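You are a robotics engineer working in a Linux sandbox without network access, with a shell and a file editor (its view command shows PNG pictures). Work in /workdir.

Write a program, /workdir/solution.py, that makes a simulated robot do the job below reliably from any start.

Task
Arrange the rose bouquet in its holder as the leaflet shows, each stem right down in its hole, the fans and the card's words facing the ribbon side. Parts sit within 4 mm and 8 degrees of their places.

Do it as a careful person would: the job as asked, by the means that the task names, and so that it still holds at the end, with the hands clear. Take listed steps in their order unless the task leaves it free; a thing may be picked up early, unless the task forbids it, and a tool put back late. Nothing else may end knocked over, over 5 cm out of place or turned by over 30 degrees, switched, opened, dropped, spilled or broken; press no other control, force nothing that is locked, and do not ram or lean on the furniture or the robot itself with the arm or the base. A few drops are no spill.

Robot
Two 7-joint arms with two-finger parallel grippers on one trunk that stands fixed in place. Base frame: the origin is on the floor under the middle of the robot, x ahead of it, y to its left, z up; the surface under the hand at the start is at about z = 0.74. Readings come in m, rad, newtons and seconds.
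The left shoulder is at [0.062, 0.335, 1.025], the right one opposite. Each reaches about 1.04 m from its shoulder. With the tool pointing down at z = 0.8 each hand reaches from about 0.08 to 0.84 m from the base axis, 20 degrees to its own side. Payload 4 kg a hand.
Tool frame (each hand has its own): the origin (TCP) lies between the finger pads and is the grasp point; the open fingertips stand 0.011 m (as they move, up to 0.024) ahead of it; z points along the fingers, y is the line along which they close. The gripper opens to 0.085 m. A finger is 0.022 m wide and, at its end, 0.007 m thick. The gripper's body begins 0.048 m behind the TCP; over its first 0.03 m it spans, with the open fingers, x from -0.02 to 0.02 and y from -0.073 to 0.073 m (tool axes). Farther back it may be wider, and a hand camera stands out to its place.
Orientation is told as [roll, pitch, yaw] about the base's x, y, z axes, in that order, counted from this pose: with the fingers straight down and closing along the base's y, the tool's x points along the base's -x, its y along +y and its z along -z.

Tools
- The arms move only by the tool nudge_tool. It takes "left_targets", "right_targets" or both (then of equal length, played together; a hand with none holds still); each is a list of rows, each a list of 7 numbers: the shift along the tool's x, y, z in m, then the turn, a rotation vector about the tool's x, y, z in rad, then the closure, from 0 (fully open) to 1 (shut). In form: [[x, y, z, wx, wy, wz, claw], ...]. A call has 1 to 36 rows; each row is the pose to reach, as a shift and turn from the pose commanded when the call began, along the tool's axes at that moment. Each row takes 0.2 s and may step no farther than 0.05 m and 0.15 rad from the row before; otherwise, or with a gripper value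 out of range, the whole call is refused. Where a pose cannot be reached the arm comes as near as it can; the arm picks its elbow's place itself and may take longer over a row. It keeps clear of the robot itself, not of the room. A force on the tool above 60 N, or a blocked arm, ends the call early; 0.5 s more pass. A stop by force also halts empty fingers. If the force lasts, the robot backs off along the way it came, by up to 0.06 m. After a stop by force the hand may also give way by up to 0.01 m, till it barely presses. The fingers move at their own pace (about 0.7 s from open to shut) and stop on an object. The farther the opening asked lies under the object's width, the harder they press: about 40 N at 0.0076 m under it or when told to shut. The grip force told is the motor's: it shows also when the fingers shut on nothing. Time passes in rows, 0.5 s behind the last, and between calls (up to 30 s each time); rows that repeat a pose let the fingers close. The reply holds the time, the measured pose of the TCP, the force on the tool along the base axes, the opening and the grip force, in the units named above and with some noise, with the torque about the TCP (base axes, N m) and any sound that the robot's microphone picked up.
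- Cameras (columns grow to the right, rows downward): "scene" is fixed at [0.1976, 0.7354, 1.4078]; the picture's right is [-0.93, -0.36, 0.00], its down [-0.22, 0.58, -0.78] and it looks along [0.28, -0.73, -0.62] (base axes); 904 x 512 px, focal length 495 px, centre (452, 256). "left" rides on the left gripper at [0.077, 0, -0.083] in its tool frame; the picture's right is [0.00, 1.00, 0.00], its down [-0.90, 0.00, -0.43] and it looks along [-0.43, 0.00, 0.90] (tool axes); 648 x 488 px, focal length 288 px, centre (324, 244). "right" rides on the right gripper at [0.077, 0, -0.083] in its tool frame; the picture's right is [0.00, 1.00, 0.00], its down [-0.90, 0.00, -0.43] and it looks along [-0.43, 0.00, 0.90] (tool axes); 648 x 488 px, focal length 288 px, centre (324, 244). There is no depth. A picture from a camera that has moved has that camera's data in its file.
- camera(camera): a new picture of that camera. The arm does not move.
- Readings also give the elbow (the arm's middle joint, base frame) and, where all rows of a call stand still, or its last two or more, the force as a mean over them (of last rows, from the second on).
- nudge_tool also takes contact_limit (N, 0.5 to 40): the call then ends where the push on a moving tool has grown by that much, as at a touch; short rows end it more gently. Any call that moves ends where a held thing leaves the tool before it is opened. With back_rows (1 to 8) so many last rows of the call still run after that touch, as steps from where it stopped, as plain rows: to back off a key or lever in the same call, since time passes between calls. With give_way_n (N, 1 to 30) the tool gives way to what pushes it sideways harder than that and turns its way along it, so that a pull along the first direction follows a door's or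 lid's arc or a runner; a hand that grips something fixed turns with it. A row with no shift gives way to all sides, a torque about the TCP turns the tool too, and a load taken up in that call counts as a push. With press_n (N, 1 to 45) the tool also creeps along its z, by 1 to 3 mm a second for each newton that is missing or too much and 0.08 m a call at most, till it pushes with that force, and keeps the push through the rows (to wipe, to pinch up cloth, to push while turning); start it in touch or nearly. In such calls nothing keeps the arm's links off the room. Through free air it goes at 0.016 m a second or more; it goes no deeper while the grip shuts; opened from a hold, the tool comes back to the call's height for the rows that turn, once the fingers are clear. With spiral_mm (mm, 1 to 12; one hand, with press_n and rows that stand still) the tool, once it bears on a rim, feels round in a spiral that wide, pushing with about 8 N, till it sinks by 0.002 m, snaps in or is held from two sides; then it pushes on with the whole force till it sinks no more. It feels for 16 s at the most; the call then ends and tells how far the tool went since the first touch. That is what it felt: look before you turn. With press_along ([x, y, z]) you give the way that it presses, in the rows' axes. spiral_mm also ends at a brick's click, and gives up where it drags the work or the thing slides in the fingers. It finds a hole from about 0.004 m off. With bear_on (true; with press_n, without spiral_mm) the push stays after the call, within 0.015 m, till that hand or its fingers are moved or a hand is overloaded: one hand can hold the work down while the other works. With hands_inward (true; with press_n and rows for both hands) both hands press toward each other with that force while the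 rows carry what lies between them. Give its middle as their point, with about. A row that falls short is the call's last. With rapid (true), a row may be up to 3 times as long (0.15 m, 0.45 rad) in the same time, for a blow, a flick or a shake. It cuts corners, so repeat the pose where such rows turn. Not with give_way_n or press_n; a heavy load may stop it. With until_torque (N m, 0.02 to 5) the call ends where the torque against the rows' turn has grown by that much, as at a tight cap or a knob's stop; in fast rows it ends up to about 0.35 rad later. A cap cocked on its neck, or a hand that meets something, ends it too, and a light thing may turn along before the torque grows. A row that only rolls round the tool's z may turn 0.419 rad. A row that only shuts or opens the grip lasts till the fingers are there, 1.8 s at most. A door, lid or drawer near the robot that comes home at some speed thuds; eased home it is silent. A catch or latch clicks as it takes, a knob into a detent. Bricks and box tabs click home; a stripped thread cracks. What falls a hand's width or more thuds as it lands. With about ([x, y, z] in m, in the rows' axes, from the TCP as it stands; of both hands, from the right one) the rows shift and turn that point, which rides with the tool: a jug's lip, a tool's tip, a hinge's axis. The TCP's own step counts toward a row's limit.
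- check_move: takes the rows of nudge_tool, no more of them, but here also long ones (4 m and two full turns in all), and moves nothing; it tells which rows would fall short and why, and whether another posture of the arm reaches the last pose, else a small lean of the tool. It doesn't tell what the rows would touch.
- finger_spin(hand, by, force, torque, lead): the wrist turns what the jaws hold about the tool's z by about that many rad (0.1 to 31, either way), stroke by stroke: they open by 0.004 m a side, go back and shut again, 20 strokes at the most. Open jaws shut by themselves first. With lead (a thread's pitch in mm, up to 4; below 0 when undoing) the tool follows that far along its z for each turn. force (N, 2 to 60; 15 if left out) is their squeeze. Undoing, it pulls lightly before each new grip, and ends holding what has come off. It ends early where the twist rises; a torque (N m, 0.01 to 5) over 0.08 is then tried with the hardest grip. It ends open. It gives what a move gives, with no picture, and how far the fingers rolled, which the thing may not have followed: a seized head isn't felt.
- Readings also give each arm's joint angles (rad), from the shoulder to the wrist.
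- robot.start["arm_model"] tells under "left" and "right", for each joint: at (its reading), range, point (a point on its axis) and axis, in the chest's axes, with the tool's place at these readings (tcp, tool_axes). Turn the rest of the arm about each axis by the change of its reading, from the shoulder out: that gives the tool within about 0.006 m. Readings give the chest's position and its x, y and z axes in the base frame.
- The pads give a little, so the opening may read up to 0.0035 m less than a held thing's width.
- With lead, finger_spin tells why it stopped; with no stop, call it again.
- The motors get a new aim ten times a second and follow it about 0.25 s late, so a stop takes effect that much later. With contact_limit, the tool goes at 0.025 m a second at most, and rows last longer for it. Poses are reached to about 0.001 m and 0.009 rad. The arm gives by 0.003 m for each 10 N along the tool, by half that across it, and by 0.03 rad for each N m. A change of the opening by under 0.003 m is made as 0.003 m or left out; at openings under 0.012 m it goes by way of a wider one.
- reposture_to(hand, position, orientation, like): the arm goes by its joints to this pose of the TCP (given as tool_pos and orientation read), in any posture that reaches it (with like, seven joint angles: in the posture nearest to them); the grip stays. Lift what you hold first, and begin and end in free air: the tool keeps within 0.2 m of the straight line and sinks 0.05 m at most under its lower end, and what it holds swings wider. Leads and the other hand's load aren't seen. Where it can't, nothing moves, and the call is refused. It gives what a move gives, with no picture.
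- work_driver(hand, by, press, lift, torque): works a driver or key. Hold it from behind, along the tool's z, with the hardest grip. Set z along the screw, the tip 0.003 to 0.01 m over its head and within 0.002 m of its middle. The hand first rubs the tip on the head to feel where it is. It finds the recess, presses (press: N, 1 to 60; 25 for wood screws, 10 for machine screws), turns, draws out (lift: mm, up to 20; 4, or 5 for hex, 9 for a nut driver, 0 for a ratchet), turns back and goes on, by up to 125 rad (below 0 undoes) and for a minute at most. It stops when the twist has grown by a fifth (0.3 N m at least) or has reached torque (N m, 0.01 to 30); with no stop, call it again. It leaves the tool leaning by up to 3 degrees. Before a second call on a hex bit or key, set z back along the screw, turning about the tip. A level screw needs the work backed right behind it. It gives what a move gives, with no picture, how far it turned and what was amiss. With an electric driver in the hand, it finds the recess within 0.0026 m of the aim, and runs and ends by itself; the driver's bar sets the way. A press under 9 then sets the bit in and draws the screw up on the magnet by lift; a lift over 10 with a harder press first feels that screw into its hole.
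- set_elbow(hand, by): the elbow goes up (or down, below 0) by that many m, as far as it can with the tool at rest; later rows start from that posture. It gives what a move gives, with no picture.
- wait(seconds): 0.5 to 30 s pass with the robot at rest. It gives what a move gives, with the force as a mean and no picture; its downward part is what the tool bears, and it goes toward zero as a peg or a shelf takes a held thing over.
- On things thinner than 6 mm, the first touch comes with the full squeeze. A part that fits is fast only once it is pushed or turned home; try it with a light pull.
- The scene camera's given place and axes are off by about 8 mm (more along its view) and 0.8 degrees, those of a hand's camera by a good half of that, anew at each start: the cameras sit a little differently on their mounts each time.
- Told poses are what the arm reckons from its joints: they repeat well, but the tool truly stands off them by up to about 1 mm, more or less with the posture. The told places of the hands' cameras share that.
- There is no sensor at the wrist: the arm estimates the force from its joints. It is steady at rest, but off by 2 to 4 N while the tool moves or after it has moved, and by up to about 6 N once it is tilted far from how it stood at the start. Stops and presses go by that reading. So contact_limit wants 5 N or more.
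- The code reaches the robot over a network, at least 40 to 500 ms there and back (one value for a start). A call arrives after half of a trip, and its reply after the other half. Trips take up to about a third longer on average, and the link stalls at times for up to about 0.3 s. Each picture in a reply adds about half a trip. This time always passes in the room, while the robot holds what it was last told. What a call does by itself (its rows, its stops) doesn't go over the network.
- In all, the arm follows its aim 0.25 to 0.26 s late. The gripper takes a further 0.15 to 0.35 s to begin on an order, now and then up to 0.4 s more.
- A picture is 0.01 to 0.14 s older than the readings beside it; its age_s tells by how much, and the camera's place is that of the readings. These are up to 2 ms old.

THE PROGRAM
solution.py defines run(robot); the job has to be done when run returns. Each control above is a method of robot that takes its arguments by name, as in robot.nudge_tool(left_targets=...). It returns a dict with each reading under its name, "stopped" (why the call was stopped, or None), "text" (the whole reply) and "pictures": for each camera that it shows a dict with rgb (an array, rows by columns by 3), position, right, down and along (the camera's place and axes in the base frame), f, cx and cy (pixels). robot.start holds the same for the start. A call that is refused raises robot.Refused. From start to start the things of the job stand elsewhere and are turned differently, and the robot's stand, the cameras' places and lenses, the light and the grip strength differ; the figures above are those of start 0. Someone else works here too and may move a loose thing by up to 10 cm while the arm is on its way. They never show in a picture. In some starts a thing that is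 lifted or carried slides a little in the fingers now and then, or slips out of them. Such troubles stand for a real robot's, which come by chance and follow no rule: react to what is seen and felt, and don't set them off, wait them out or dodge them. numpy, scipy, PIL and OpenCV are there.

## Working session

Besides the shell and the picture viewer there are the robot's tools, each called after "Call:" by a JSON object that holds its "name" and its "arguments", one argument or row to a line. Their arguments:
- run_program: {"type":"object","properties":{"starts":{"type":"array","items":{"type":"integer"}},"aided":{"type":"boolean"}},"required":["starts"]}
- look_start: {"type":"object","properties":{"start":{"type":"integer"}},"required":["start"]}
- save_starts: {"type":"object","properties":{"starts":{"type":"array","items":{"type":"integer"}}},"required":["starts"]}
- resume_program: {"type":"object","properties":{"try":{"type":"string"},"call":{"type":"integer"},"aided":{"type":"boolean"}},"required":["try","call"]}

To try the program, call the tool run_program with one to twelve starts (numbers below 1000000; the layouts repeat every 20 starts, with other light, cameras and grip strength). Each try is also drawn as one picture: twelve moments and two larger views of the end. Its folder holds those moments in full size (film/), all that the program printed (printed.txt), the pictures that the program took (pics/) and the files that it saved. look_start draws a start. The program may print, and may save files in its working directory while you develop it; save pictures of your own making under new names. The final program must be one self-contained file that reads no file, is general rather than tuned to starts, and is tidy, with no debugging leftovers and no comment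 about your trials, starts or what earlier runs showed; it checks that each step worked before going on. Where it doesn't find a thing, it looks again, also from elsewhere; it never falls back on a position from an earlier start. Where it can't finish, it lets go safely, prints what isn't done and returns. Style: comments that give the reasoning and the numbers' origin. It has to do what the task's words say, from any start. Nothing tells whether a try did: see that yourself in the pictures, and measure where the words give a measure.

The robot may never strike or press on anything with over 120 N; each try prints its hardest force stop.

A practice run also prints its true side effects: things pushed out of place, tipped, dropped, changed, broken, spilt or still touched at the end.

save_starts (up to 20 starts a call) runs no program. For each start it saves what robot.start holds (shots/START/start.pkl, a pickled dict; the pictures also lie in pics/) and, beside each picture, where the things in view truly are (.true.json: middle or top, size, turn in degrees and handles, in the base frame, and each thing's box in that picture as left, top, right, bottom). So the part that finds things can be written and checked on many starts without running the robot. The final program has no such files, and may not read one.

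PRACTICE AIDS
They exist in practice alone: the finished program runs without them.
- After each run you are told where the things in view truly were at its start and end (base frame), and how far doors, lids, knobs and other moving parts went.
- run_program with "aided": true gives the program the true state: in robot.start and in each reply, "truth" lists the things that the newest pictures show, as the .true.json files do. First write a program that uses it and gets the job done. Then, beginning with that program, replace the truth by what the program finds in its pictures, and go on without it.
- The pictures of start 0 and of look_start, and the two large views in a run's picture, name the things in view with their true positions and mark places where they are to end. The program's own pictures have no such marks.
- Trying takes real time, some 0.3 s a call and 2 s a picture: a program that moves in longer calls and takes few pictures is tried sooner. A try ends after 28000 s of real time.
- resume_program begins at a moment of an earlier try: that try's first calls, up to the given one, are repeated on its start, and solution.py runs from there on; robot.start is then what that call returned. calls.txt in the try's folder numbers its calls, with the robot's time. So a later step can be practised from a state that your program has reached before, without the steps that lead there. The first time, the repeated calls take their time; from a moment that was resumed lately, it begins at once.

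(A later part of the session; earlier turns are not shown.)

View /workdir/tmp/a.png

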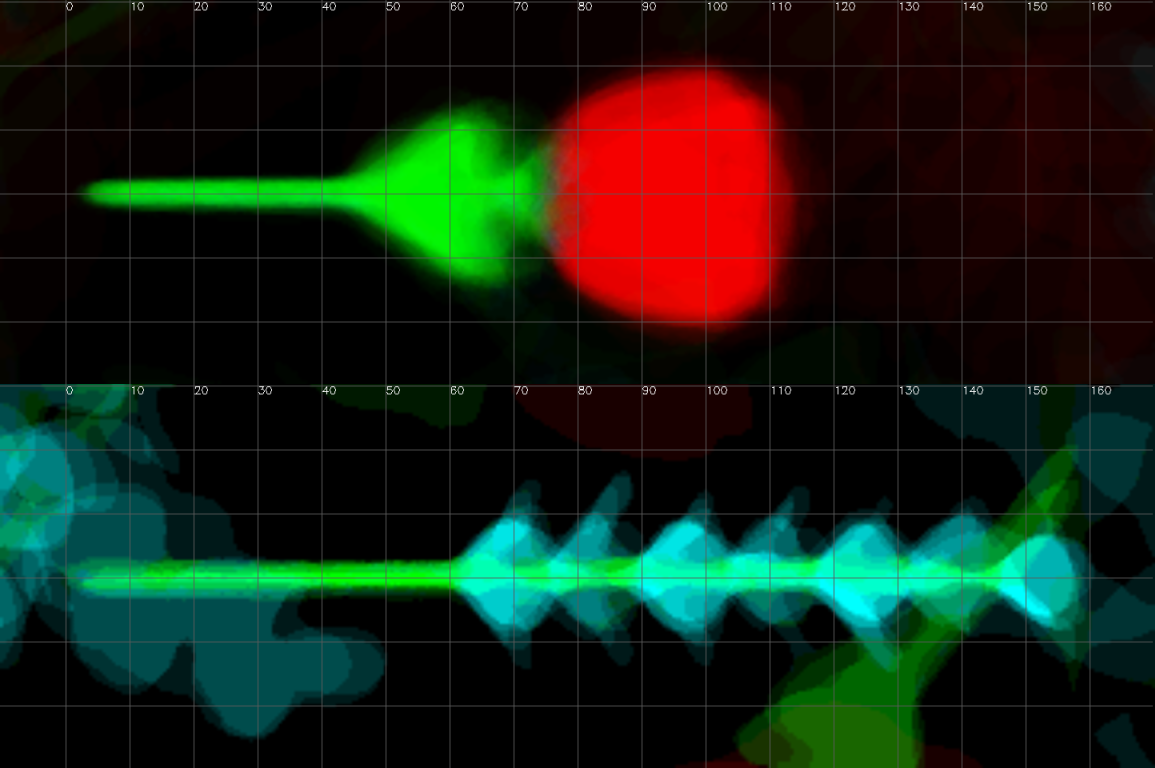

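```bash
cd /workdir && ls && wc -l src/*.py && cat src/a_base.py src/b_view.py
```

```text
__pycache__
build.py
calib_test.py
dev.py
exp
geo.py
kin0.py
lib.py
mont.py
off.py
pics
runs
shots
solution.py
src
start0
t1.py
tmp
truth.py
  143 src/a_base.py
  102 src/b_view.py
  247 src/c_arm.py
  146 src/d_things.py
  304 src/e_survey.py
   99 src/f_cell.py
 1041 total
"""Arranges the rose bouquet in its holder as the leaflet shows."""
import itertools

import cv2
import numpy as np
from scipy import ndimage
from scipy.optimize import least_squares
from scipy.spatial.transform import Rotation


# ----------------------------------------------------------------------------------------------
# Geometry. Lengths are in m, angles in rad; a pose is a 4 x 4 matrix in the base frame.
# ----------------------------------------------------------------------------------------------

X, Y, Z = np.eye(3)
DEG = np.pi / 180


def length(v):
    return np.sqrt(np.einsum("...i,...i->...", v, v))


def unit(v):
    v = np.asarray(v, float)
    return v / np.maximum(length(v), 1e-12)[..., None]


def heading(azimuth, slope=0.0):
    """The direction at this azimuth that rises by this slope."""
    return np.array([np.cos(azimuth) * np.cos(slope), np.sin(azimuth) * np.cos(slope), np.sin(slope)])


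def turn(vectors):
    """Rotation matrices from rotation vectors."""
    vectors = np.asarray(vectors, float)
    return Rotation.from_rotvec(vectors.reshape(-1, 3)).as_matrix().reshape(vectors.shape + (3,))


def turn_vector(matrices):
    return Rotation.from_matrix(matrices).as_rotvec()


def frame(z, x=None):
    """Axes (as columns) with this z, and with x as near to the given one as can be."""
    z = unit(z)
    if x is None or length(np.cross(z, x)) < 1e-6:
        x = np.eye(3)[np.argmin(np.abs(z))]
    y = unit(np.cross(z, x))
    return np.stack([np.cross(y, z), y, z], 1)


def pose(position=(0, 0, 0), axes=np.eye(3)):
    position, axes = np.asarray(position, float), np.asarray(axes, float)
    matrix = np.zeros(np.broadcast_shapes(position.shape[:-1], axes.shape[:-2]) + (4, 4))
    matrix[..., :3, :3], matrix[..., :3, 3], matrix[..., 3, 3] = axes, position, 1
    return matrix


def spun(angle):
    """The pose that is turned by this angle about z."""
    return pose(axes=turn(np.multiply.outer(angle, Z)))


def shifted(poses, shift):
    return pose(poses[..., :3, 3] + shift, poses[..., :3, :3])


def inverse(poses):
    return np.linalg.inv(poses)


def carry(poses, points):
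    """Points given in the frame of each pose, seen from the base."""
    points = np.asarray(points, float)
    if points.ndim == 1:
        return poses[..., :3, :3] @ points + poses[..., :3, 3]
    return points @ np.swapaxes(poses[..., :3, :3], -1, -2) + poses[..., None, :3, 3]


def between(first, last, shares):
    """Poses on the straight way from one pose to another."""
    shares = np.asarray(shares, float)[:, None]
    twist = turn_vector(first[:3, :3].T @ last[:3, :3])
    return pose(first[:3, 3] + shares * (last[:3, 3] - first[:3, 3]), first[:3, :3] @ turn(shares * twist))


class Solid:
    """A box, or a cylinder about its z, that stands for a part of a thing or of the robot."""

    def __init__(self, place, half, is_round=False):
        self.place, self.half, self.is_round = place, np.asarray(half, float), is_round

    @staticmethod
    def box(x, y, z):
        low, high = np.sort(np.array([x, y, z], float), 1).T
        return Solid(pose((low + high) / 2), (high - low) / 2)

    @staticmethod
    def rod(radius, start, end):
        start, end = (np.multiply(Z, p) if np.isscalar(p) else np.asarray(p, float) for p in (start, end))
        return Solid(pose((start + end) / 2, frame(end - start)), [radius, radius, length(end - start) / 2], True)

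    def at(self, place):
        return Solid(place @ self.place, self.half, self.is_round)

    def distance(self, points):
        """How far the points lie outside; below zero inside."""
        local = np.abs((points - self.place[:3, 3]) @ self.place[:3, :3])
        if self.is_round:
            out = np.stack([np.hypot(local[..., 0], local[..., 1]), local[..., 2]], -1) - self.half[1:]
        else:
            out = local - self.half
        return length(np.maximum(out, 0)) + np.minimum(out.max(-1), 0)

    def skin(self, spacing):
        """Points on the surface, about this far apart."""
        lines = [np.linspace(-1, 1, int(np.ceil(2 * h / spacing)) + 1) for h in self.half]
        grid = np.stack(np.meshgrid(*lines), -1).reshape(-1, 3)
        grid = grid[np.abs(grid).max(1) == 1]
        if self.is_round:
            grid[:, :2] = unit(grid[:, :2]) * np.abs(grid[:, :2]).max(1, keepdims=True)
        return carry(self.place, grid * self.half)

    def hides(self, eye, points):
        """Whether the solid, taken as a box, lies on the sight line from the eye to each point."""
        axes = self.place[:3, :3]
        start, way = (eye - self.place[:3, 3]) @ axes, (points - eye) @ axes + 1e-12
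        half = self.half * ([0.85, 0.85, 1] if self.is_round else 1)
        a, b = (-half - start) / way, (half - start) / way
        enter, leave = np.minimum(a, b).max(-1), np.maximum(a, b).min(-1)
        return (enter < leave) & (enter < 1) & (leave > 0)


def clearance(points, solids, enough=0.05):
    """The least distance from each set of points (last but one axis) to the solids, up to `enough`."""
    least = np.full(points.shape[:-2], enough)
    low, high = points.min(-2), points.max(-2)
    middle, radius = (low + high) / 2, length(high - low) / 2
    for solid in solids:
        near = solid.distance(middle) - radius < least
        if near.any():
            least[near] = np.minimum(least[near], solid.distance(points[near]).min(-1))
    return least


# ----------------------------------------------------------------------------------------------
# Pictures
# ----------------------------------------------------------------------------------------------

class View:
    """A picture of a hand's camera, with the means to get from its pixels to the room and back."""

    def __init__(self, picture, arm, robot_parts):
        self.rgb, self.arm, self.robot_parts = picture["rgb"], arm, robot_parts
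        self.told = pose(picture["position"], frame(picture["along"], picture["right"]))
        self.focal = float(picture["f"])
        self.middle = np.array([picture["cx"], picture["cy"]]) - 0.5    # pixel centres are whole numbers

    @property
    def place(self):
        return self.told @ self.arm.mount

    @property
    def eye(self):
        return self.place[:3, 3]

    def project(self, points):
        place, middle = self.place.astype(points.dtype), self.middle.astype(points.dtype)
        local = (points - place[:3, 3]) @ place[:3, :3]
        return local[..., :2] * (self.focal / np.maximum(local[..., 2:], 1e-3)) + middle

    def rays(self, pixels):
        flat = (np.asarray(pixels, float) - self.middle) / self.focal
        return unit(np.concatenate([flat, np.ones_like(flat[..., :1])], -1) @ self.place[:3, :3].T)

    def on_level(self, pixels, height):
        rays = self.rays(pixels)
        return self.eye + rays * (height - self.eye[2]) / np.minimum(rays[..., 2:], -1e-3)


# Where the hand can show in its own picture, at any opening (column, row).
OWN_HAND = np.array([[0, 350], [130, 330], [180, 283], [470, 283], [520, 330], [648, 350], [648, 488], [0, 488]])


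def landmarks(view):
    """Marked points of a picture: their sight lines in the camera's frame, and their descriptions.

    They are sought in the picture as it would look from straight above, where level surfaces look
    the same in all views.
    """
    size, spacing = 640, 0.0011
    middle = view.on_level(view.middle - [0, 90], 0.76)
    corner = middle - np.array([1, 1, 0]) * size * spacing / 2
    grid = np.dstack([*np.meshgrid(np.arange(size), np.arange(size)), np.zeros((size, size))])
    pixels = view.project(corner + grid * spacing).astype(np.float32)
    free = cv2.fillPoly(np.full(view.rgb.shape[:2], 255, np.uint8), [OWN_HAND], 0)
    free = cv2.erode(cv2.remap(free, pixels, None, cv2.INTER_NEAREST), np.ones((11, 11)))
    grey = cv2.remap(cv2.cvtColor(view.rgb, cv2.COLOR_RGB2GRAY), pixels, None, cv2.INTER_CUBIC)
    grey = (np.sqrt(grey / 255) * 255).astype(np.uint8)      # brings out what lies in the shade
    sift = cv2.SIFT_create(1500, contrastThreshold=0.012, enable_precise_upscale=True)
    spots = {spot.pt: cv2.KeyPoint(*spot.pt, spot.size, 0, 0, spot.octave) for spot in sift.detect(grey, free)}
    spots, descriptions = sift.compute(grey, list(spots.values()))
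    if len(spots) < 3:
        return np.zeros((0, 3)), np.zeros((0, 128), np.float32)
    points = corner + np.array([(*spot.pt, 0) for spot in spots]) * spacing
    local = carry(inverse(view.place), points)
    return local / local[:, 2:], np.sqrt(descriptions / np.maximum(descriptions.sum(1, keepdims=True), 1))


def calibrate(arm, views):
    """Finds how the camera sits on the hand, which is told only to within some mm and half a degree.

    The mount is the one that makes the two sight lines meet for each point that shows in two
    pictures. The pictures must differ in roll and in tilt.
    """
    marks, told, focal = [landmarks(view) for view in views], np.array([view.told for view in views]), views[0].focal
    pairs = []
    for i, k in itertools.combinations(range(len(views)), 2):
        if min(len(marks[i][0]), len(marks[k][0])) < 3:
            continue
        a, b = marks[i][0] @ told[i, :3, :3].T, marks[k][0] @ told[k, :3, :3].T
        miss = unit(np.cross(told[i, :3, 3] - told[k, :3, 3], a)) @ b.T
        gaps = np.sqrt(np.maximum(2 - 2 * marks[i][1] @ marks[k][1].T, 0))
        gaps[np.abs(miss) * focal > 15] = 2                  # the mount's error can't be more than that
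        best, second = np.partition(gaps, 1, 1)[:, :2].T
        pairs += [(i, k, marks[i][0][n], marks[k][0][np.argmin(gaps[n])])
                  for n in np.flatnonzero((best < 0.7 * second) & (best < 0.45))]
    if len(pairs) < 100:
        raise Setback(f"too few points to calibrate the {arm.side} camera")
    first, second, first_rays, second_rays = map(np.array, zip(*pairs))

    def misses(mount):
        places = told @ pose(mount[:3], turn(mount[3:]))
        a = np.einsum("nij,nj->ni", places[first, :3, :3], first_rays)
        b = np.einsum("nij,nj->ni", places[second, :3, :3], second_rays)
        base = places[first, :3, 3] - places[second, :3, 3]
        across_a, across_b = np.cross(base, a), np.cross(base, b)
        pixels = focal * (a * across_b).sum(1) / np.hypot(length(across_a), length(across_b) + 1e-9)
        return np.r_[pixels, mount / 0.02]                   # the last terms hold what the pictures leave open

    mount = np.zeros(6)
    for pixels in (4, 1, 0.35):
        mount = least_squares(misses, mount, loss="cauchy", f_scale=pixels, x_scale=0.01).x
    arm.mount = pose(mount[:3], turn(mount[3:]))
    return np.sum(np.abs(misses(mount)) < 0.7)
```

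```bash
cd /workdir && cat src/c_arm.py src/d_things.py
```

```text
# ----------------------------------------------------------------------------------------------
# The robot: its shape, its kinematics and its moves
# ----------------------------------------------------------------------------------------------

FULL_OPENING = 0.0853
TOOL_AT_REST = np.diag([-1.0, 1.0, -1.0])          # the tool's axes at roll = pitch = yaw = 0
CAMERA_PLACE = np.array([0.077, 0.0, -0.083])      # in the tool frame, as the manual gives it
ROW_SHIFT, ROW_TURN, MOST_ROWS = 0.048, 0.145, 36  # just under what nudge_tool allows


class Setback(Exception):
    """A step did not work; the job looks again and has another go."""


def fingertip(opening):
    """How far the fingertips stand ahead of the TCP: they swing forward as they close."""
    return np.interp(opening, [0.017, 0.051, 0.068, FULL_OPENING], [0.0245, 0.021, 0.017, 0.011])


def finger_solids(opening):
    """Both fingers in the tool frame: a thin end, the thicker rest of the pad, and the knuckle."""
    tip, inner = fingertip(opening), opening / 2
    return [Solid.box((-wide, wide), (side * inner, side * (inner + thick)), (tip - back, tip - front))
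            for side in (-1, 1)
            for wide, thick, front, back in ((0.011, 0.007, 0, 0.007), (0.011, 0.013, 0.007, 0.039),
                                             (0.018, 0.034, 0.039, 0.065))]


# The rest of the hand in the tool frame, measured in pictures that the other hand took of it.
HAND_SOLIDS = [
    Solid.box((-0.020, 0.020), (-0.074, 0.074), (-0.085, -0.046)),    # palm and finger links
    Solid.rod(0.040, -0.15, -0.075),                                   # motor housing
    Solid.box((-0.057, -0.03), (-0.018, 0.018), (-0.120, -0.081)),    # connector
    Solid.box((0.03, 0.100), (-0.022, 0.022), (-0.118, -0.080)),      # camera on its bracket
    Solid.box((0.03, 0.082), (-0.046, 0.046), (-0.168, -0.138)),      # module on the wrist
    Solid.rod(0.048, -0.33, -0.15),                                    # wrist
]
HAND_SKIN = np.vstack([solid.skin(0.02 if solid.half[2] > 0.05 else 0.013) for solid in HAND_SOLIDS])
LINK_RADIUS = 0.055
JOINT_LEVERS = np.array([0.7, 0.7, 0.5, 0.6, 0.4, 0.4, 0.12])   # how far the hand moves per rad, at most


def finger_skin(opening):
    return np.vstack([solid.skin(0.005 if solid.half[0] < 0.015 else 0.01) for solid in finger_solids(opening)])


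class Arm:
    """One arm. `readings` is shared by both arms and always holds the newest reply."""

    def __init__(self, robot, side, readings):
        self.robot, self.side, self.readings = robot, side, readings
        model = robot.start["arm_model"][side]
        chest = pose(robot.start["chest position"], np.transpose(robot.start["chest axes"]))
        self.model_angles = np.array(model["at"])
        self.lowest, self.highest = np.transpose(model["range"])
        self.joint_points = carry(chest, model["point"])
        self.joint_axes = unit(model["axis"] @ chest[:3, :3].T)
        self.model_tool = chest @ pose(model["tcp"], frame(model["tool_axes"][2], model["tool_axes"][0]))
        self.shoulder = self.joint_points[1]
        self.opening = self.width          # the opening that is asked of the fingers
        self.mount = np.eye(4)             # how the camera truly sits, against what is told
        self.cast = np.zeros(2, np.float32)   # and its colour cast
        self.load = None                   # the thing in the fingers
        self.hold = None                   # and its pose in the tool frame

    # ---- readings

    def read(self, name):
        return np.array(self.readings[f"{self.side}_{name}"], float)

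    @property
    def tool(self):
        axes = Rotation.from_euler("xyz", self.read("orientation")).as_matrix() @ TOOL_AT_REST
        return pose(self.read("tool_pos"), axes)

    @property
    def angles(self):
        return self.read("joint angles")

    @property
    def width(self):
        return float(self.read("gripper_width"))

    # ---- kinematics

    def forward(self, angles):
        """Tool poses, joint points and joint axes for rows of joint angles."""
        angles = np.atleast_2d(angles)
        turns = turn((angles - self.model_angles)[..., None] * self.joint_axes)
        axes, shift = np.tile(np.eye(3), (len(angles), 1, 1)), np.zeros((len(angles), 3))
        points, directions = np.empty((2, len(angles), 7, 3))
        for i in range(7):
            points[:, i], directions[:, i] = axes @ self.joint_points[i] + shift, axes @ self.joint_axes[i]
            axes = axes @ turns[:, i]
            shift = points[:, i] - axes @ self.joint_points[i]
        return pose(shift, axes) @ self.model_tool, points, directions

    def converge(self, goals, seeds, steps=24):
        """Joint angles near the seeds that reach the goals, and whether they do.

        The spare joint keeps the elbow up and the joints off their stops. The last joint is left
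        free and wrapped afterwards, since it can be wound either way round.
        """
        angles = np.array(np.broadcast_to(seeds, (len(goals), 7)))
        low, high = self.lowest + 0.1, self.highest - 0.1
        for step in range(steps + 1):
            tools, points, directions = self.forward(angles)
            twist = turn_vector(goals[:, :3, :3] @ tools[:, :3, :3].transpose(0, 2, 1))
            error = np.hstack([goals[:, :3, 3] - tools[:, :3, 3], 0.3 * twist])
            if step == steps:
                break
            swing = np.cross(directions, tools[:, None, :3, 3] - points)
            rates = np.concatenate([swing, 0.3 * directions], 2)
            ease = 0.5 * (np.maximum(low + 0.3 - angles, 0) - np.maximum(angles - high + 0.3, 0))
            ease[:, 2], ease[:, 6] = -0.3 * angles[:, 2], 0
            ease *= step < steps - 6
            rest = error - np.einsum("nji,nj->ni", rates, ease)
            normal = rates.transpose(0, 2, 1) @ rates + 1e-4 * np.eye(6)
            change = (rates @ np.linalg.solve(normal, rest[..., None]))[..., 0] + ease
            angles += change * np.minimum(1, 0.5 / (np.abs(change).max(1, keepdims=True) + 1e-9))
            angles[:, :6] = np.clip(angles[:, :6], low[:6], high[:6])
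        angles[:, 6] = (angles[:, 6] + np.pi) % (2 * np.pi) - np.pi
        # An elbow that is all but straight leaves no reach in hand for corrections.
        sound = (np.abs(angles[:, [2, 4, 6]]) < [0.8, 2.1, 2.8]).all(1) & (angles[:, 3] > 0.4)
        return angles, sound & (length(error) < 0.001)

    def solve(self, goals):
        """The handiest elbow-up posture for each tool pose, and whether there is one."""
        wrists = np.array([[0, 1.3], [1.3, 1.3], [-1.3, 1.3], [0, -0.8]])
        seeds = np.tile([0, 0.6, 0, 1.4, 0, 0, 0], (len(goals), len(wrists), 1))
        seeds[..., 4:6] = wrists
        way = carry(goals, -0.31 * Z) - self.shoulder
        seeds[..., 0] = np.sign(self.joint_axes[0, 2]) * np.arctan2(way[:, 1], way[:, 0])[:, None]
        angles, reached = self.converge(np.repeat(goals, len(wrists), 0), seeds.reshape(-1, 7))
        angles, reached = angles.reshape(seeds.shape), reached.reshape(seeds.shape[:2])
        best = np.argmin(np.abs(angles[..., 4]) + 1.5 * (angles[..., 5] < 0) + 100 * ~reached, 1)
        rows = np.arange(len(goals))
        return angles[rows, best], reached[rows, best]

    def link_points(self, angles):
        """Points along the middle of the upper arm's outer half and of the forearm."""
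        points = self.forward(angles)[1]
        shares = np.linspace(0, 1, 7)[:, None]
        return np.concatenate([points[:, i, None] + shares * (points[:, k, None] - points[:, i, None])
                               for i, k in ((2, 3), (3, 5))], 1)

    def skin(self):
        """Points on the hand and on what it holds, in the tool frame."""
        load = [solid.skin(0.01) for solid in self.load.solids(self.hold)] if self.load else []
        return np.vstack([HAND_SKIN, finger_skin(self.width)] + load)

    def room(self, angles, solids):
        """The clearance between the solids and the arm with its load, for rows of joint angles."""
        hand = clearance(carry(self.forward(angles)[0], self.skin()), solids)
        return np.minimum(hand, clearance(self.link_points(angles), solids, 0.05 + LINK_RADIUS) - LINK_RADIUS)

    def route(self, goal, solids):
        """Postures that lead to the goal clear of the solids, or None.

        If the direct way is barred, either end is tried raised: the shoulder leans back, with the
        elbow or the wrist making up for the tilt.
        """
        start = self.angles
        lifts = [np.array([0, -size, 0, size * share, 0, size * (1 - share), 0])
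                 for size, share in ((0, 0), (0.15, 0), (0.3, 1), (0.3, 0), (0.5, 0.5), (0.55, 0), (0.8, 0.6))]
        at_start, at_goal = self.room(np.array([start, goal]), solids) - 0.003
        for first, last in sorted(itertools.product(lifts, lifts), key=lambda pair: -pair[0][1] - pair[1][1]):
            corners = np.clip([start, start + first, goal + last, goal], self.lowest + 0.1, self.highest - 0.1)
            way = np.vstack([start] + [np.linspace(a, b, int(np.abs((b - a) * JOINT_LEVERS).max() / 0.02) + 2)[1:]
                                       for a, b in zip(corners, corners[1:])])
            gone = np.cumsum(np.r_[0, length(np.diff(self.forward(way)[0][:, :3, 3], axis=0))])
            need = np.minimum(0.025, np.minimum(at_start + 0.2 * gone, at_goal + 0.2 * (gone[-1] - gone)))
            if all((self.room(way[k::4], solids) >= need[k::4]).all() for k in range(min(4, len(way)))):
                return way
        return None

    def solids(self):
        """The arm as it stands, for the other arm to keep clear of."""
        tool, points = self.tool, self.forward(self.angles)[1][0]
        parts = [solid.at(tool) for solid in HAND_SOLIDS + finger_solids(self.width)]
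        parts += [Solid.rod(LINK_RADIUS, points[i], points[k]) for i, k in ((1, 3), (3, 5))]
        parts += [Solid(pose(points[i]), [LINK_RADIUS] * 3, True) for i in (3, 5)]
        return parts + (self.load.solids(tool @ self.hold) if self.load else [])

    # ---- moves

    def call(self, name, **arguments):
        """Makes a call, keeps its readings and returns why it was stopped, if it was."""
        try:
            self.readings.update(getattr(self.robot, name)(**arguments))
        except self.robot.Refused as refusal:
            raise Setback(f"the {self.side} arm refused a move: {refusal}") from refusal
        return self.readings["stopped"]

    def rows(self, tools):
        steps = inverse(self.tool) @ tools
        claw = np.full(len(steps), np.clip(1 - self.opening / FULL_OPENING, 0, 1))
        return np.column_stack([steps[:, :3, 3], turn_vector(steps[:, :3, :3]), claw]).tolist()

    def nudge(self, tools, **options):
        return self.call("nudge_tool", **{f"{self.side}_targets": self.rows(tools)}, **options)

    def glide(self, goal, stride=ROW_SHIFT, **options):
        """Moves the tool straight to a pose near by. Returns why it was stopped, if it was."""
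        step = inverse(self.tool) @ goal
        count = max(length(step[:3, 3]) / stride, length(turn_vector(step[:3, :3])) / ROW_TURN)
        count = int(min(count + 1, MOST_ROWS - 1))
        return self.nudge(between(self.tool, goal, np.minimum(np.arange(1, count + 2) / count, 1)), **options)

    def set_opening(self, opening):
        self.opening = min(opening, FULL_OPENING)
        return self.nudge(np.array([self.tool] * 3))

    def follow(self, postures):
        """Takes the tool along the way that the joints would take it through these postures."""
        tools = self.forward(postures)[0]
        steps = inverse(tools[:-1]) @ tools[1:]
        turns = length(turn_vector(steps[:, :3, :3]))
        effort = np.cumsum(np.r_[0, np.maximum(length(steps[:, :3, 3]) / ROW_SHIFT, turns / ROW_TURN) + 1e-9])
        marks = np.linspace(0, effort[-1], int(effort[-1] * 1.1) + 2)[1:]
        way = np.column_stack([np.interp(marks, effort, column) for column in postures.T])
        while len(way):
            tools = self.forward(way[:MOST_ROWS - 1])[0]
            # Rows are rotation vectors from the call's first pose. Far from it they step wider
            # than the tool turns, and a new call has to begin.
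            rows = np.vstack([np.zeros(7), self.rows(tools)])
            fits = (length(np.diff(rows[:, 3:6], axis=0)) < 0.149) & (length(rows[1:, 3:6]) < 2.6)
            count = max(1, int(np.argmin(np.r_[fits, False])))
            check = self.robot.check_move(**{f"{self.side}_targets": self.rows(tools[:count])})
            if check.get(f"{self.side} hand would fall short"):
                stopped = self.reposture(way[count - 1])
            else:
                stopped = self.nudge(tools[list(range(count)) + [count - 1] * (count == len(way))])
                # In rows the arm picks its own elbow; plans hold only for the posture they chose.
                if not stopped and np.abs(self.angles - way[count - 1]).max() > 0.6:
                    stopped = self.reposture(way[count - 1])
            if stopped:
                raise Setback(f"the {self.side} arm was stopped on its way: {stopped}")
            way = way[count:]

    def reposture(self, angles):
        goal = self.forward(angles)[0][0]
        orientation = Rotation.from_matrix(goal[:3, :3] @ TOOL_AT_REST).as_euler("xyz")
        return self.call("reposture_to", hand=self.side, position=goal[:3, 3].tolist(),
                         orientation=orientation.tolist(), like=np.asarray(angles).tolist())


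# ----------------------------------------------------------------------------------------------
# The things of the job. Their sizes were measured in close pictures from the hands' cameras.
# ----------------------------------------------------------------------------------------------

TABLE, BOARD = 0.740, 0.748          # the table's top, and that of the boards that the parts come on


def sphere(count):
    """Directions spread evenly over all sides."""
    steps = np.arange(count) + 0.5
    return heading(steps * np.pi * (3 - np.sqrt(5)), np.arcsin(1 - 2 * steps / count)).T


def lattice(x, y, z):
    return np.stack(np.meshgrid(x, y, z, indexing="ij"), -1).reshape(-1, 3)


def sleeve(radius, low, high, rings, around=6):
    """Points on rings round the z axis."""
    angles = np.arange(rings * around) * (2 * np.pi / around + 0.1)
    return np.column_stack([radius * np.cos(angles), radius * np.sin(angles), np.linspace(low, high, len(angles))])


def outline(corners, spacing):
    """Points along the closed line through these corners."""
    corners = np.asarray(corners, float)
    return np.vstack([np.linspace(a, b, int(length(b - a) / spacing) + 1, endpoint=False)
                      for a, b in zip(corners, np.roll(corners, -1, 0))])


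class Kind:
    """A sort of thing, in its own frame.

    `solids` is the room that it takes. `marks` tell how it looks, as (colour, weight, points): at
    those points that colour is expected, or with a weight below zero is not. `colours` are all that
    it may show. `middle` is the point that a fit turns it about.
    """

    def __init__(self, name, solids, marks, colours, middle, **more):
        self.name, self.solids, self.marks, self.colours = name, solids, marks, colours
        self.middle = np.asarray(middle, float)
        self.__dict__.update(more)


class Thing:
    def __init__(self, kind, place, score=1.0):
        self.kind, self.place, self.score = kind, place, score

    @property
    def middle(self):
        return carry(self.place, self.kind.middle)

    @property
    def axis(self):
        return self.place[:3, 2]

    def solids(self, place=None):
        return [solid.at(self.place if place is None else place) for solid in self.kind.solids]


# Whatever has a stem has its origin at the stem's tip and its z along the stem; `bare` is the
# length of bare stem, `size` the whole length. The card and the fans face along their -y.

def rose(colour):
    head = 0.090 * Z + np.vstack([sphere(36) * [0.0165, 0.0165, 0.016], sphere(8) * 0.008])
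    return Kind(f"{colour} rose",
                [Solid.rod(0.0025, 0, 0.047), Solid.rod(0.017, 0.047, 0.072), Solid.rod(0.0205, 0.072, 0.108)],
                [(colour, 1, head), ("green", 1, sleeve(0, 0.003, 0.05, 3)), ("green", 0.5, sleeve(0.007, 0.054, 0.068, 2))],
                {colour, "green", "sage"}, 0.090 * Z, size=0.108, bare=0.045, stem="green")


PINK, WHITE, RED = rose("pink"), rose("white"), rose("red")

EUCALYPTUS = Kind("eucalyptus sprig", [Solid.rod(0.0025, 0, 0.064), Solid.rod(0.016, 0.064, 0.158)],
                  [("green", 1.5, sleeve(0, 0.003, 0.153, 8)), ("sage", 1, sleeve(0.006, 0.07, 0.152, 8)),
                   ("green", -0.3, sleeve(0.011, 0.005, 0.055, 3))],
                  {"green", "sage"}, 0.110 * Z, size=0.158, bare=0.064, stem="green")

CARD = Kind("card", [Solid.rod(0.0025, 0, 0.12), Solid.box((-0.028, 0.028), (-0.002, 0.002), (0.12, 0.16))],
            [("white", 1, outline([[x, 0, z] for x, z in ((-0.026, 0.122), (0.026, 0.122), (0.026, 0.158), (-0.026, 0.158))],
                                  0.005)),
             ("gold", 0.5, sleeve(0, 0.025, 0.115, 3))],
            {"white", "gold", "pink", "crimson"}, 0.14 * Z, size=0.160, bare=0.12, stem="gold")


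def fan_points(radii, angles):
    """Points on the fan's leaf, which spreads from 43 mm up its stick."""
    radii, angles = (grid.ravel() for grid in np.meshgrid(radii, np.multiply(angles, DEG)))
    return np.column_stack([radii * np.sin(angles), 0 * radii, 0.043 + radii * np.cos(angles)])


FAN = Kind("fan", [Solid.rod(0.0025, 0, 0.05)] + [Solid.box((-half, half), (-0.004, 0.004), z) for half, z in
                                                  ((0.018, (0.043, 0.085)), (0.038, (0.085, 0.13)), (0.060, (0.13, 0.19)))],
           [("crimson", 1, fan_points(np.linspace(0.015, 0.13, 8), [-20, -10, 0, 10, 20])),
            ("gold", 0.7, fan_points([0.143], np.linspace(-22, 22, 15)))],
           {"crimson", "gold", "red", "pink"}, 0.13 * Z, size=0.190, bare=0.043, stem="gold")


def strip(name, height, holes, bay):
    """A foam strip: its origin is in the middle of its top, its x along it. `bay` is its y in the holder."""
    top = outline([[-0.102, -0.02, 0], [0.102, -0.02, 0], [0.102, 0.02, 0], [-0.102, 0.02, 0]], 0.012)
    return Kind(name, [Solid.box((-0.104, 0.104), (-0.022, 0.022), (-height, 0))],
                [("green", 1, np.vstack([top, top - (height - 0.002) * Z]))], {"green", "sage"}, [0, 0, 0],
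                height=height, holes=np.outer(holes, X), bay=bay)


STRIPS = [strip("low strip", 0.044, [-0.052, 0, 0.052], -0.0565),
          strip("medium strip", 0.064, [-0.078, -0.026, 0.026, 0.078], -0.007),
          strip("tall strip", 0.084, [-0.090, -0.046, 0, 0.046, 0.090], 0.0425)]

# The holder's origin is on the table under its middle; the ribbon is on its -y side. Its sides
# slope up from the low front to the high back, behind which the fans' sockets stand.
HOLDER_FLOOR = 0.006
SOCKETS = np.array([[-0.066, 0.076, 0.070], [0.066, 0.076, 0.070]])
HOLDER_RIM = [[-0.1072, -0.0812, 0.030], [0.1072, -0.0812, 0.030], [0.1072, 0.0672, 0.070], [-0.1072, 0.0672, 0.070]]
HOLDER = Kind("holder",
              [Solid.box((-0.1085, 0.1085), y, (0, top)) for y, top in
               (((-0.090, -0.045), 0.040), ((-0.045, -0.007), 0.050), ((-0.007, 0.031), 0.060), ((0.031, 0.0685), 0.070))]
              + [Solid.rod(0.008, socket * [1, 1, 0.3], socket) for socket in SOCKETS],
              [("gold", 1, outline(HOLDER_RIM, 0.008)),
               ("crimson", 0.5, outline(np.multiply(HOLDER_RIM, [0.95, 0.92, 0.8]), 0.015)),
               ("crimson", -0.5, outline(np.multiply(HOLDER_RIM, [1.04, 1.06, 1.05]), 0.015)),
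               ("gold", 0.2, np.vstack([sleeve(0.0055, 0, 0, 1) + socket for socket in SOCKETS]))],
              {"crimson", "gold", "red", "pink", "white"}, [0, 0, 0.04])

# The rack's origin is on the table under its middle; its four rails run along its y.
RAIL_X = np.array([-0.11625, -0.03875, 0.03875, 0.11625])
RACK_HOLES = lattice(RAIL_X, [-0.078, 0, 0.078], 0.030)
RACK = Kind("rack", [Solid.box((x - 0.012, x + 0.012), (-0.09, 0.09), (0, 0.030)) for x in RAIL_X]
            + [Solid.box((-0.145, 0.145), (-0.112, 0.112), (0, 0.008))],
            [("pine", 1, lattice(np.add.outer(RAIL_X, [-0.009, 0.009]).ravel(), np.linspace(-0.087, 0.087, 9), 0.030)),
             ("pine", -1, lattice(np.linspace(-0.0775, 0.0775, 3), np.linspace(-0.1, 0.1, 7), 0.008)),
             ("pine", -0.5, lattice(np.linspace(-0.135, 0.135, 10), [-0.106, 0.106], 0.008))], set(), [0, 0, 0])

# The leaflet's origin is in the middle of its lower edge; it leans back along its x by 30 degrees.
LEAFLET_FACE = pose(axes=turn(30 * DEG * Y))
LEAFLET = Kind("leaflet", [Solid.box((0, 0.004), (-0.212, 0.212), (0, 0.307)).at(LEAFLET_FACE),
                           Solid.box((0, 0.16), (-0.212, 0.212), (0, 0.004))],
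               [("wood", sign, carry(LEAFLET_FACE, points)) for sign, gap in ((-1, -0.004), (1, 0.005)) for points in
                (lattice(0, np.linspace(-0.2, 0.2, 20), 0) - gap * np.array([0.5, 0, 0.9]),
                 lattice(0, [-0.21 - gap, 0.21 + gap], np.linspace(0.005, 0.15, 10)))],
               {"white", "green", "sage", "red", "pink", "crimson", "gold"}, [0, 0, 0])

BLOCK = Kind("fan's stand", [Solid.box((-0.016, 0.016), (-0.016, 0.016), (-0.008, 0.029))], [], set(), [0, 0, 0])
```

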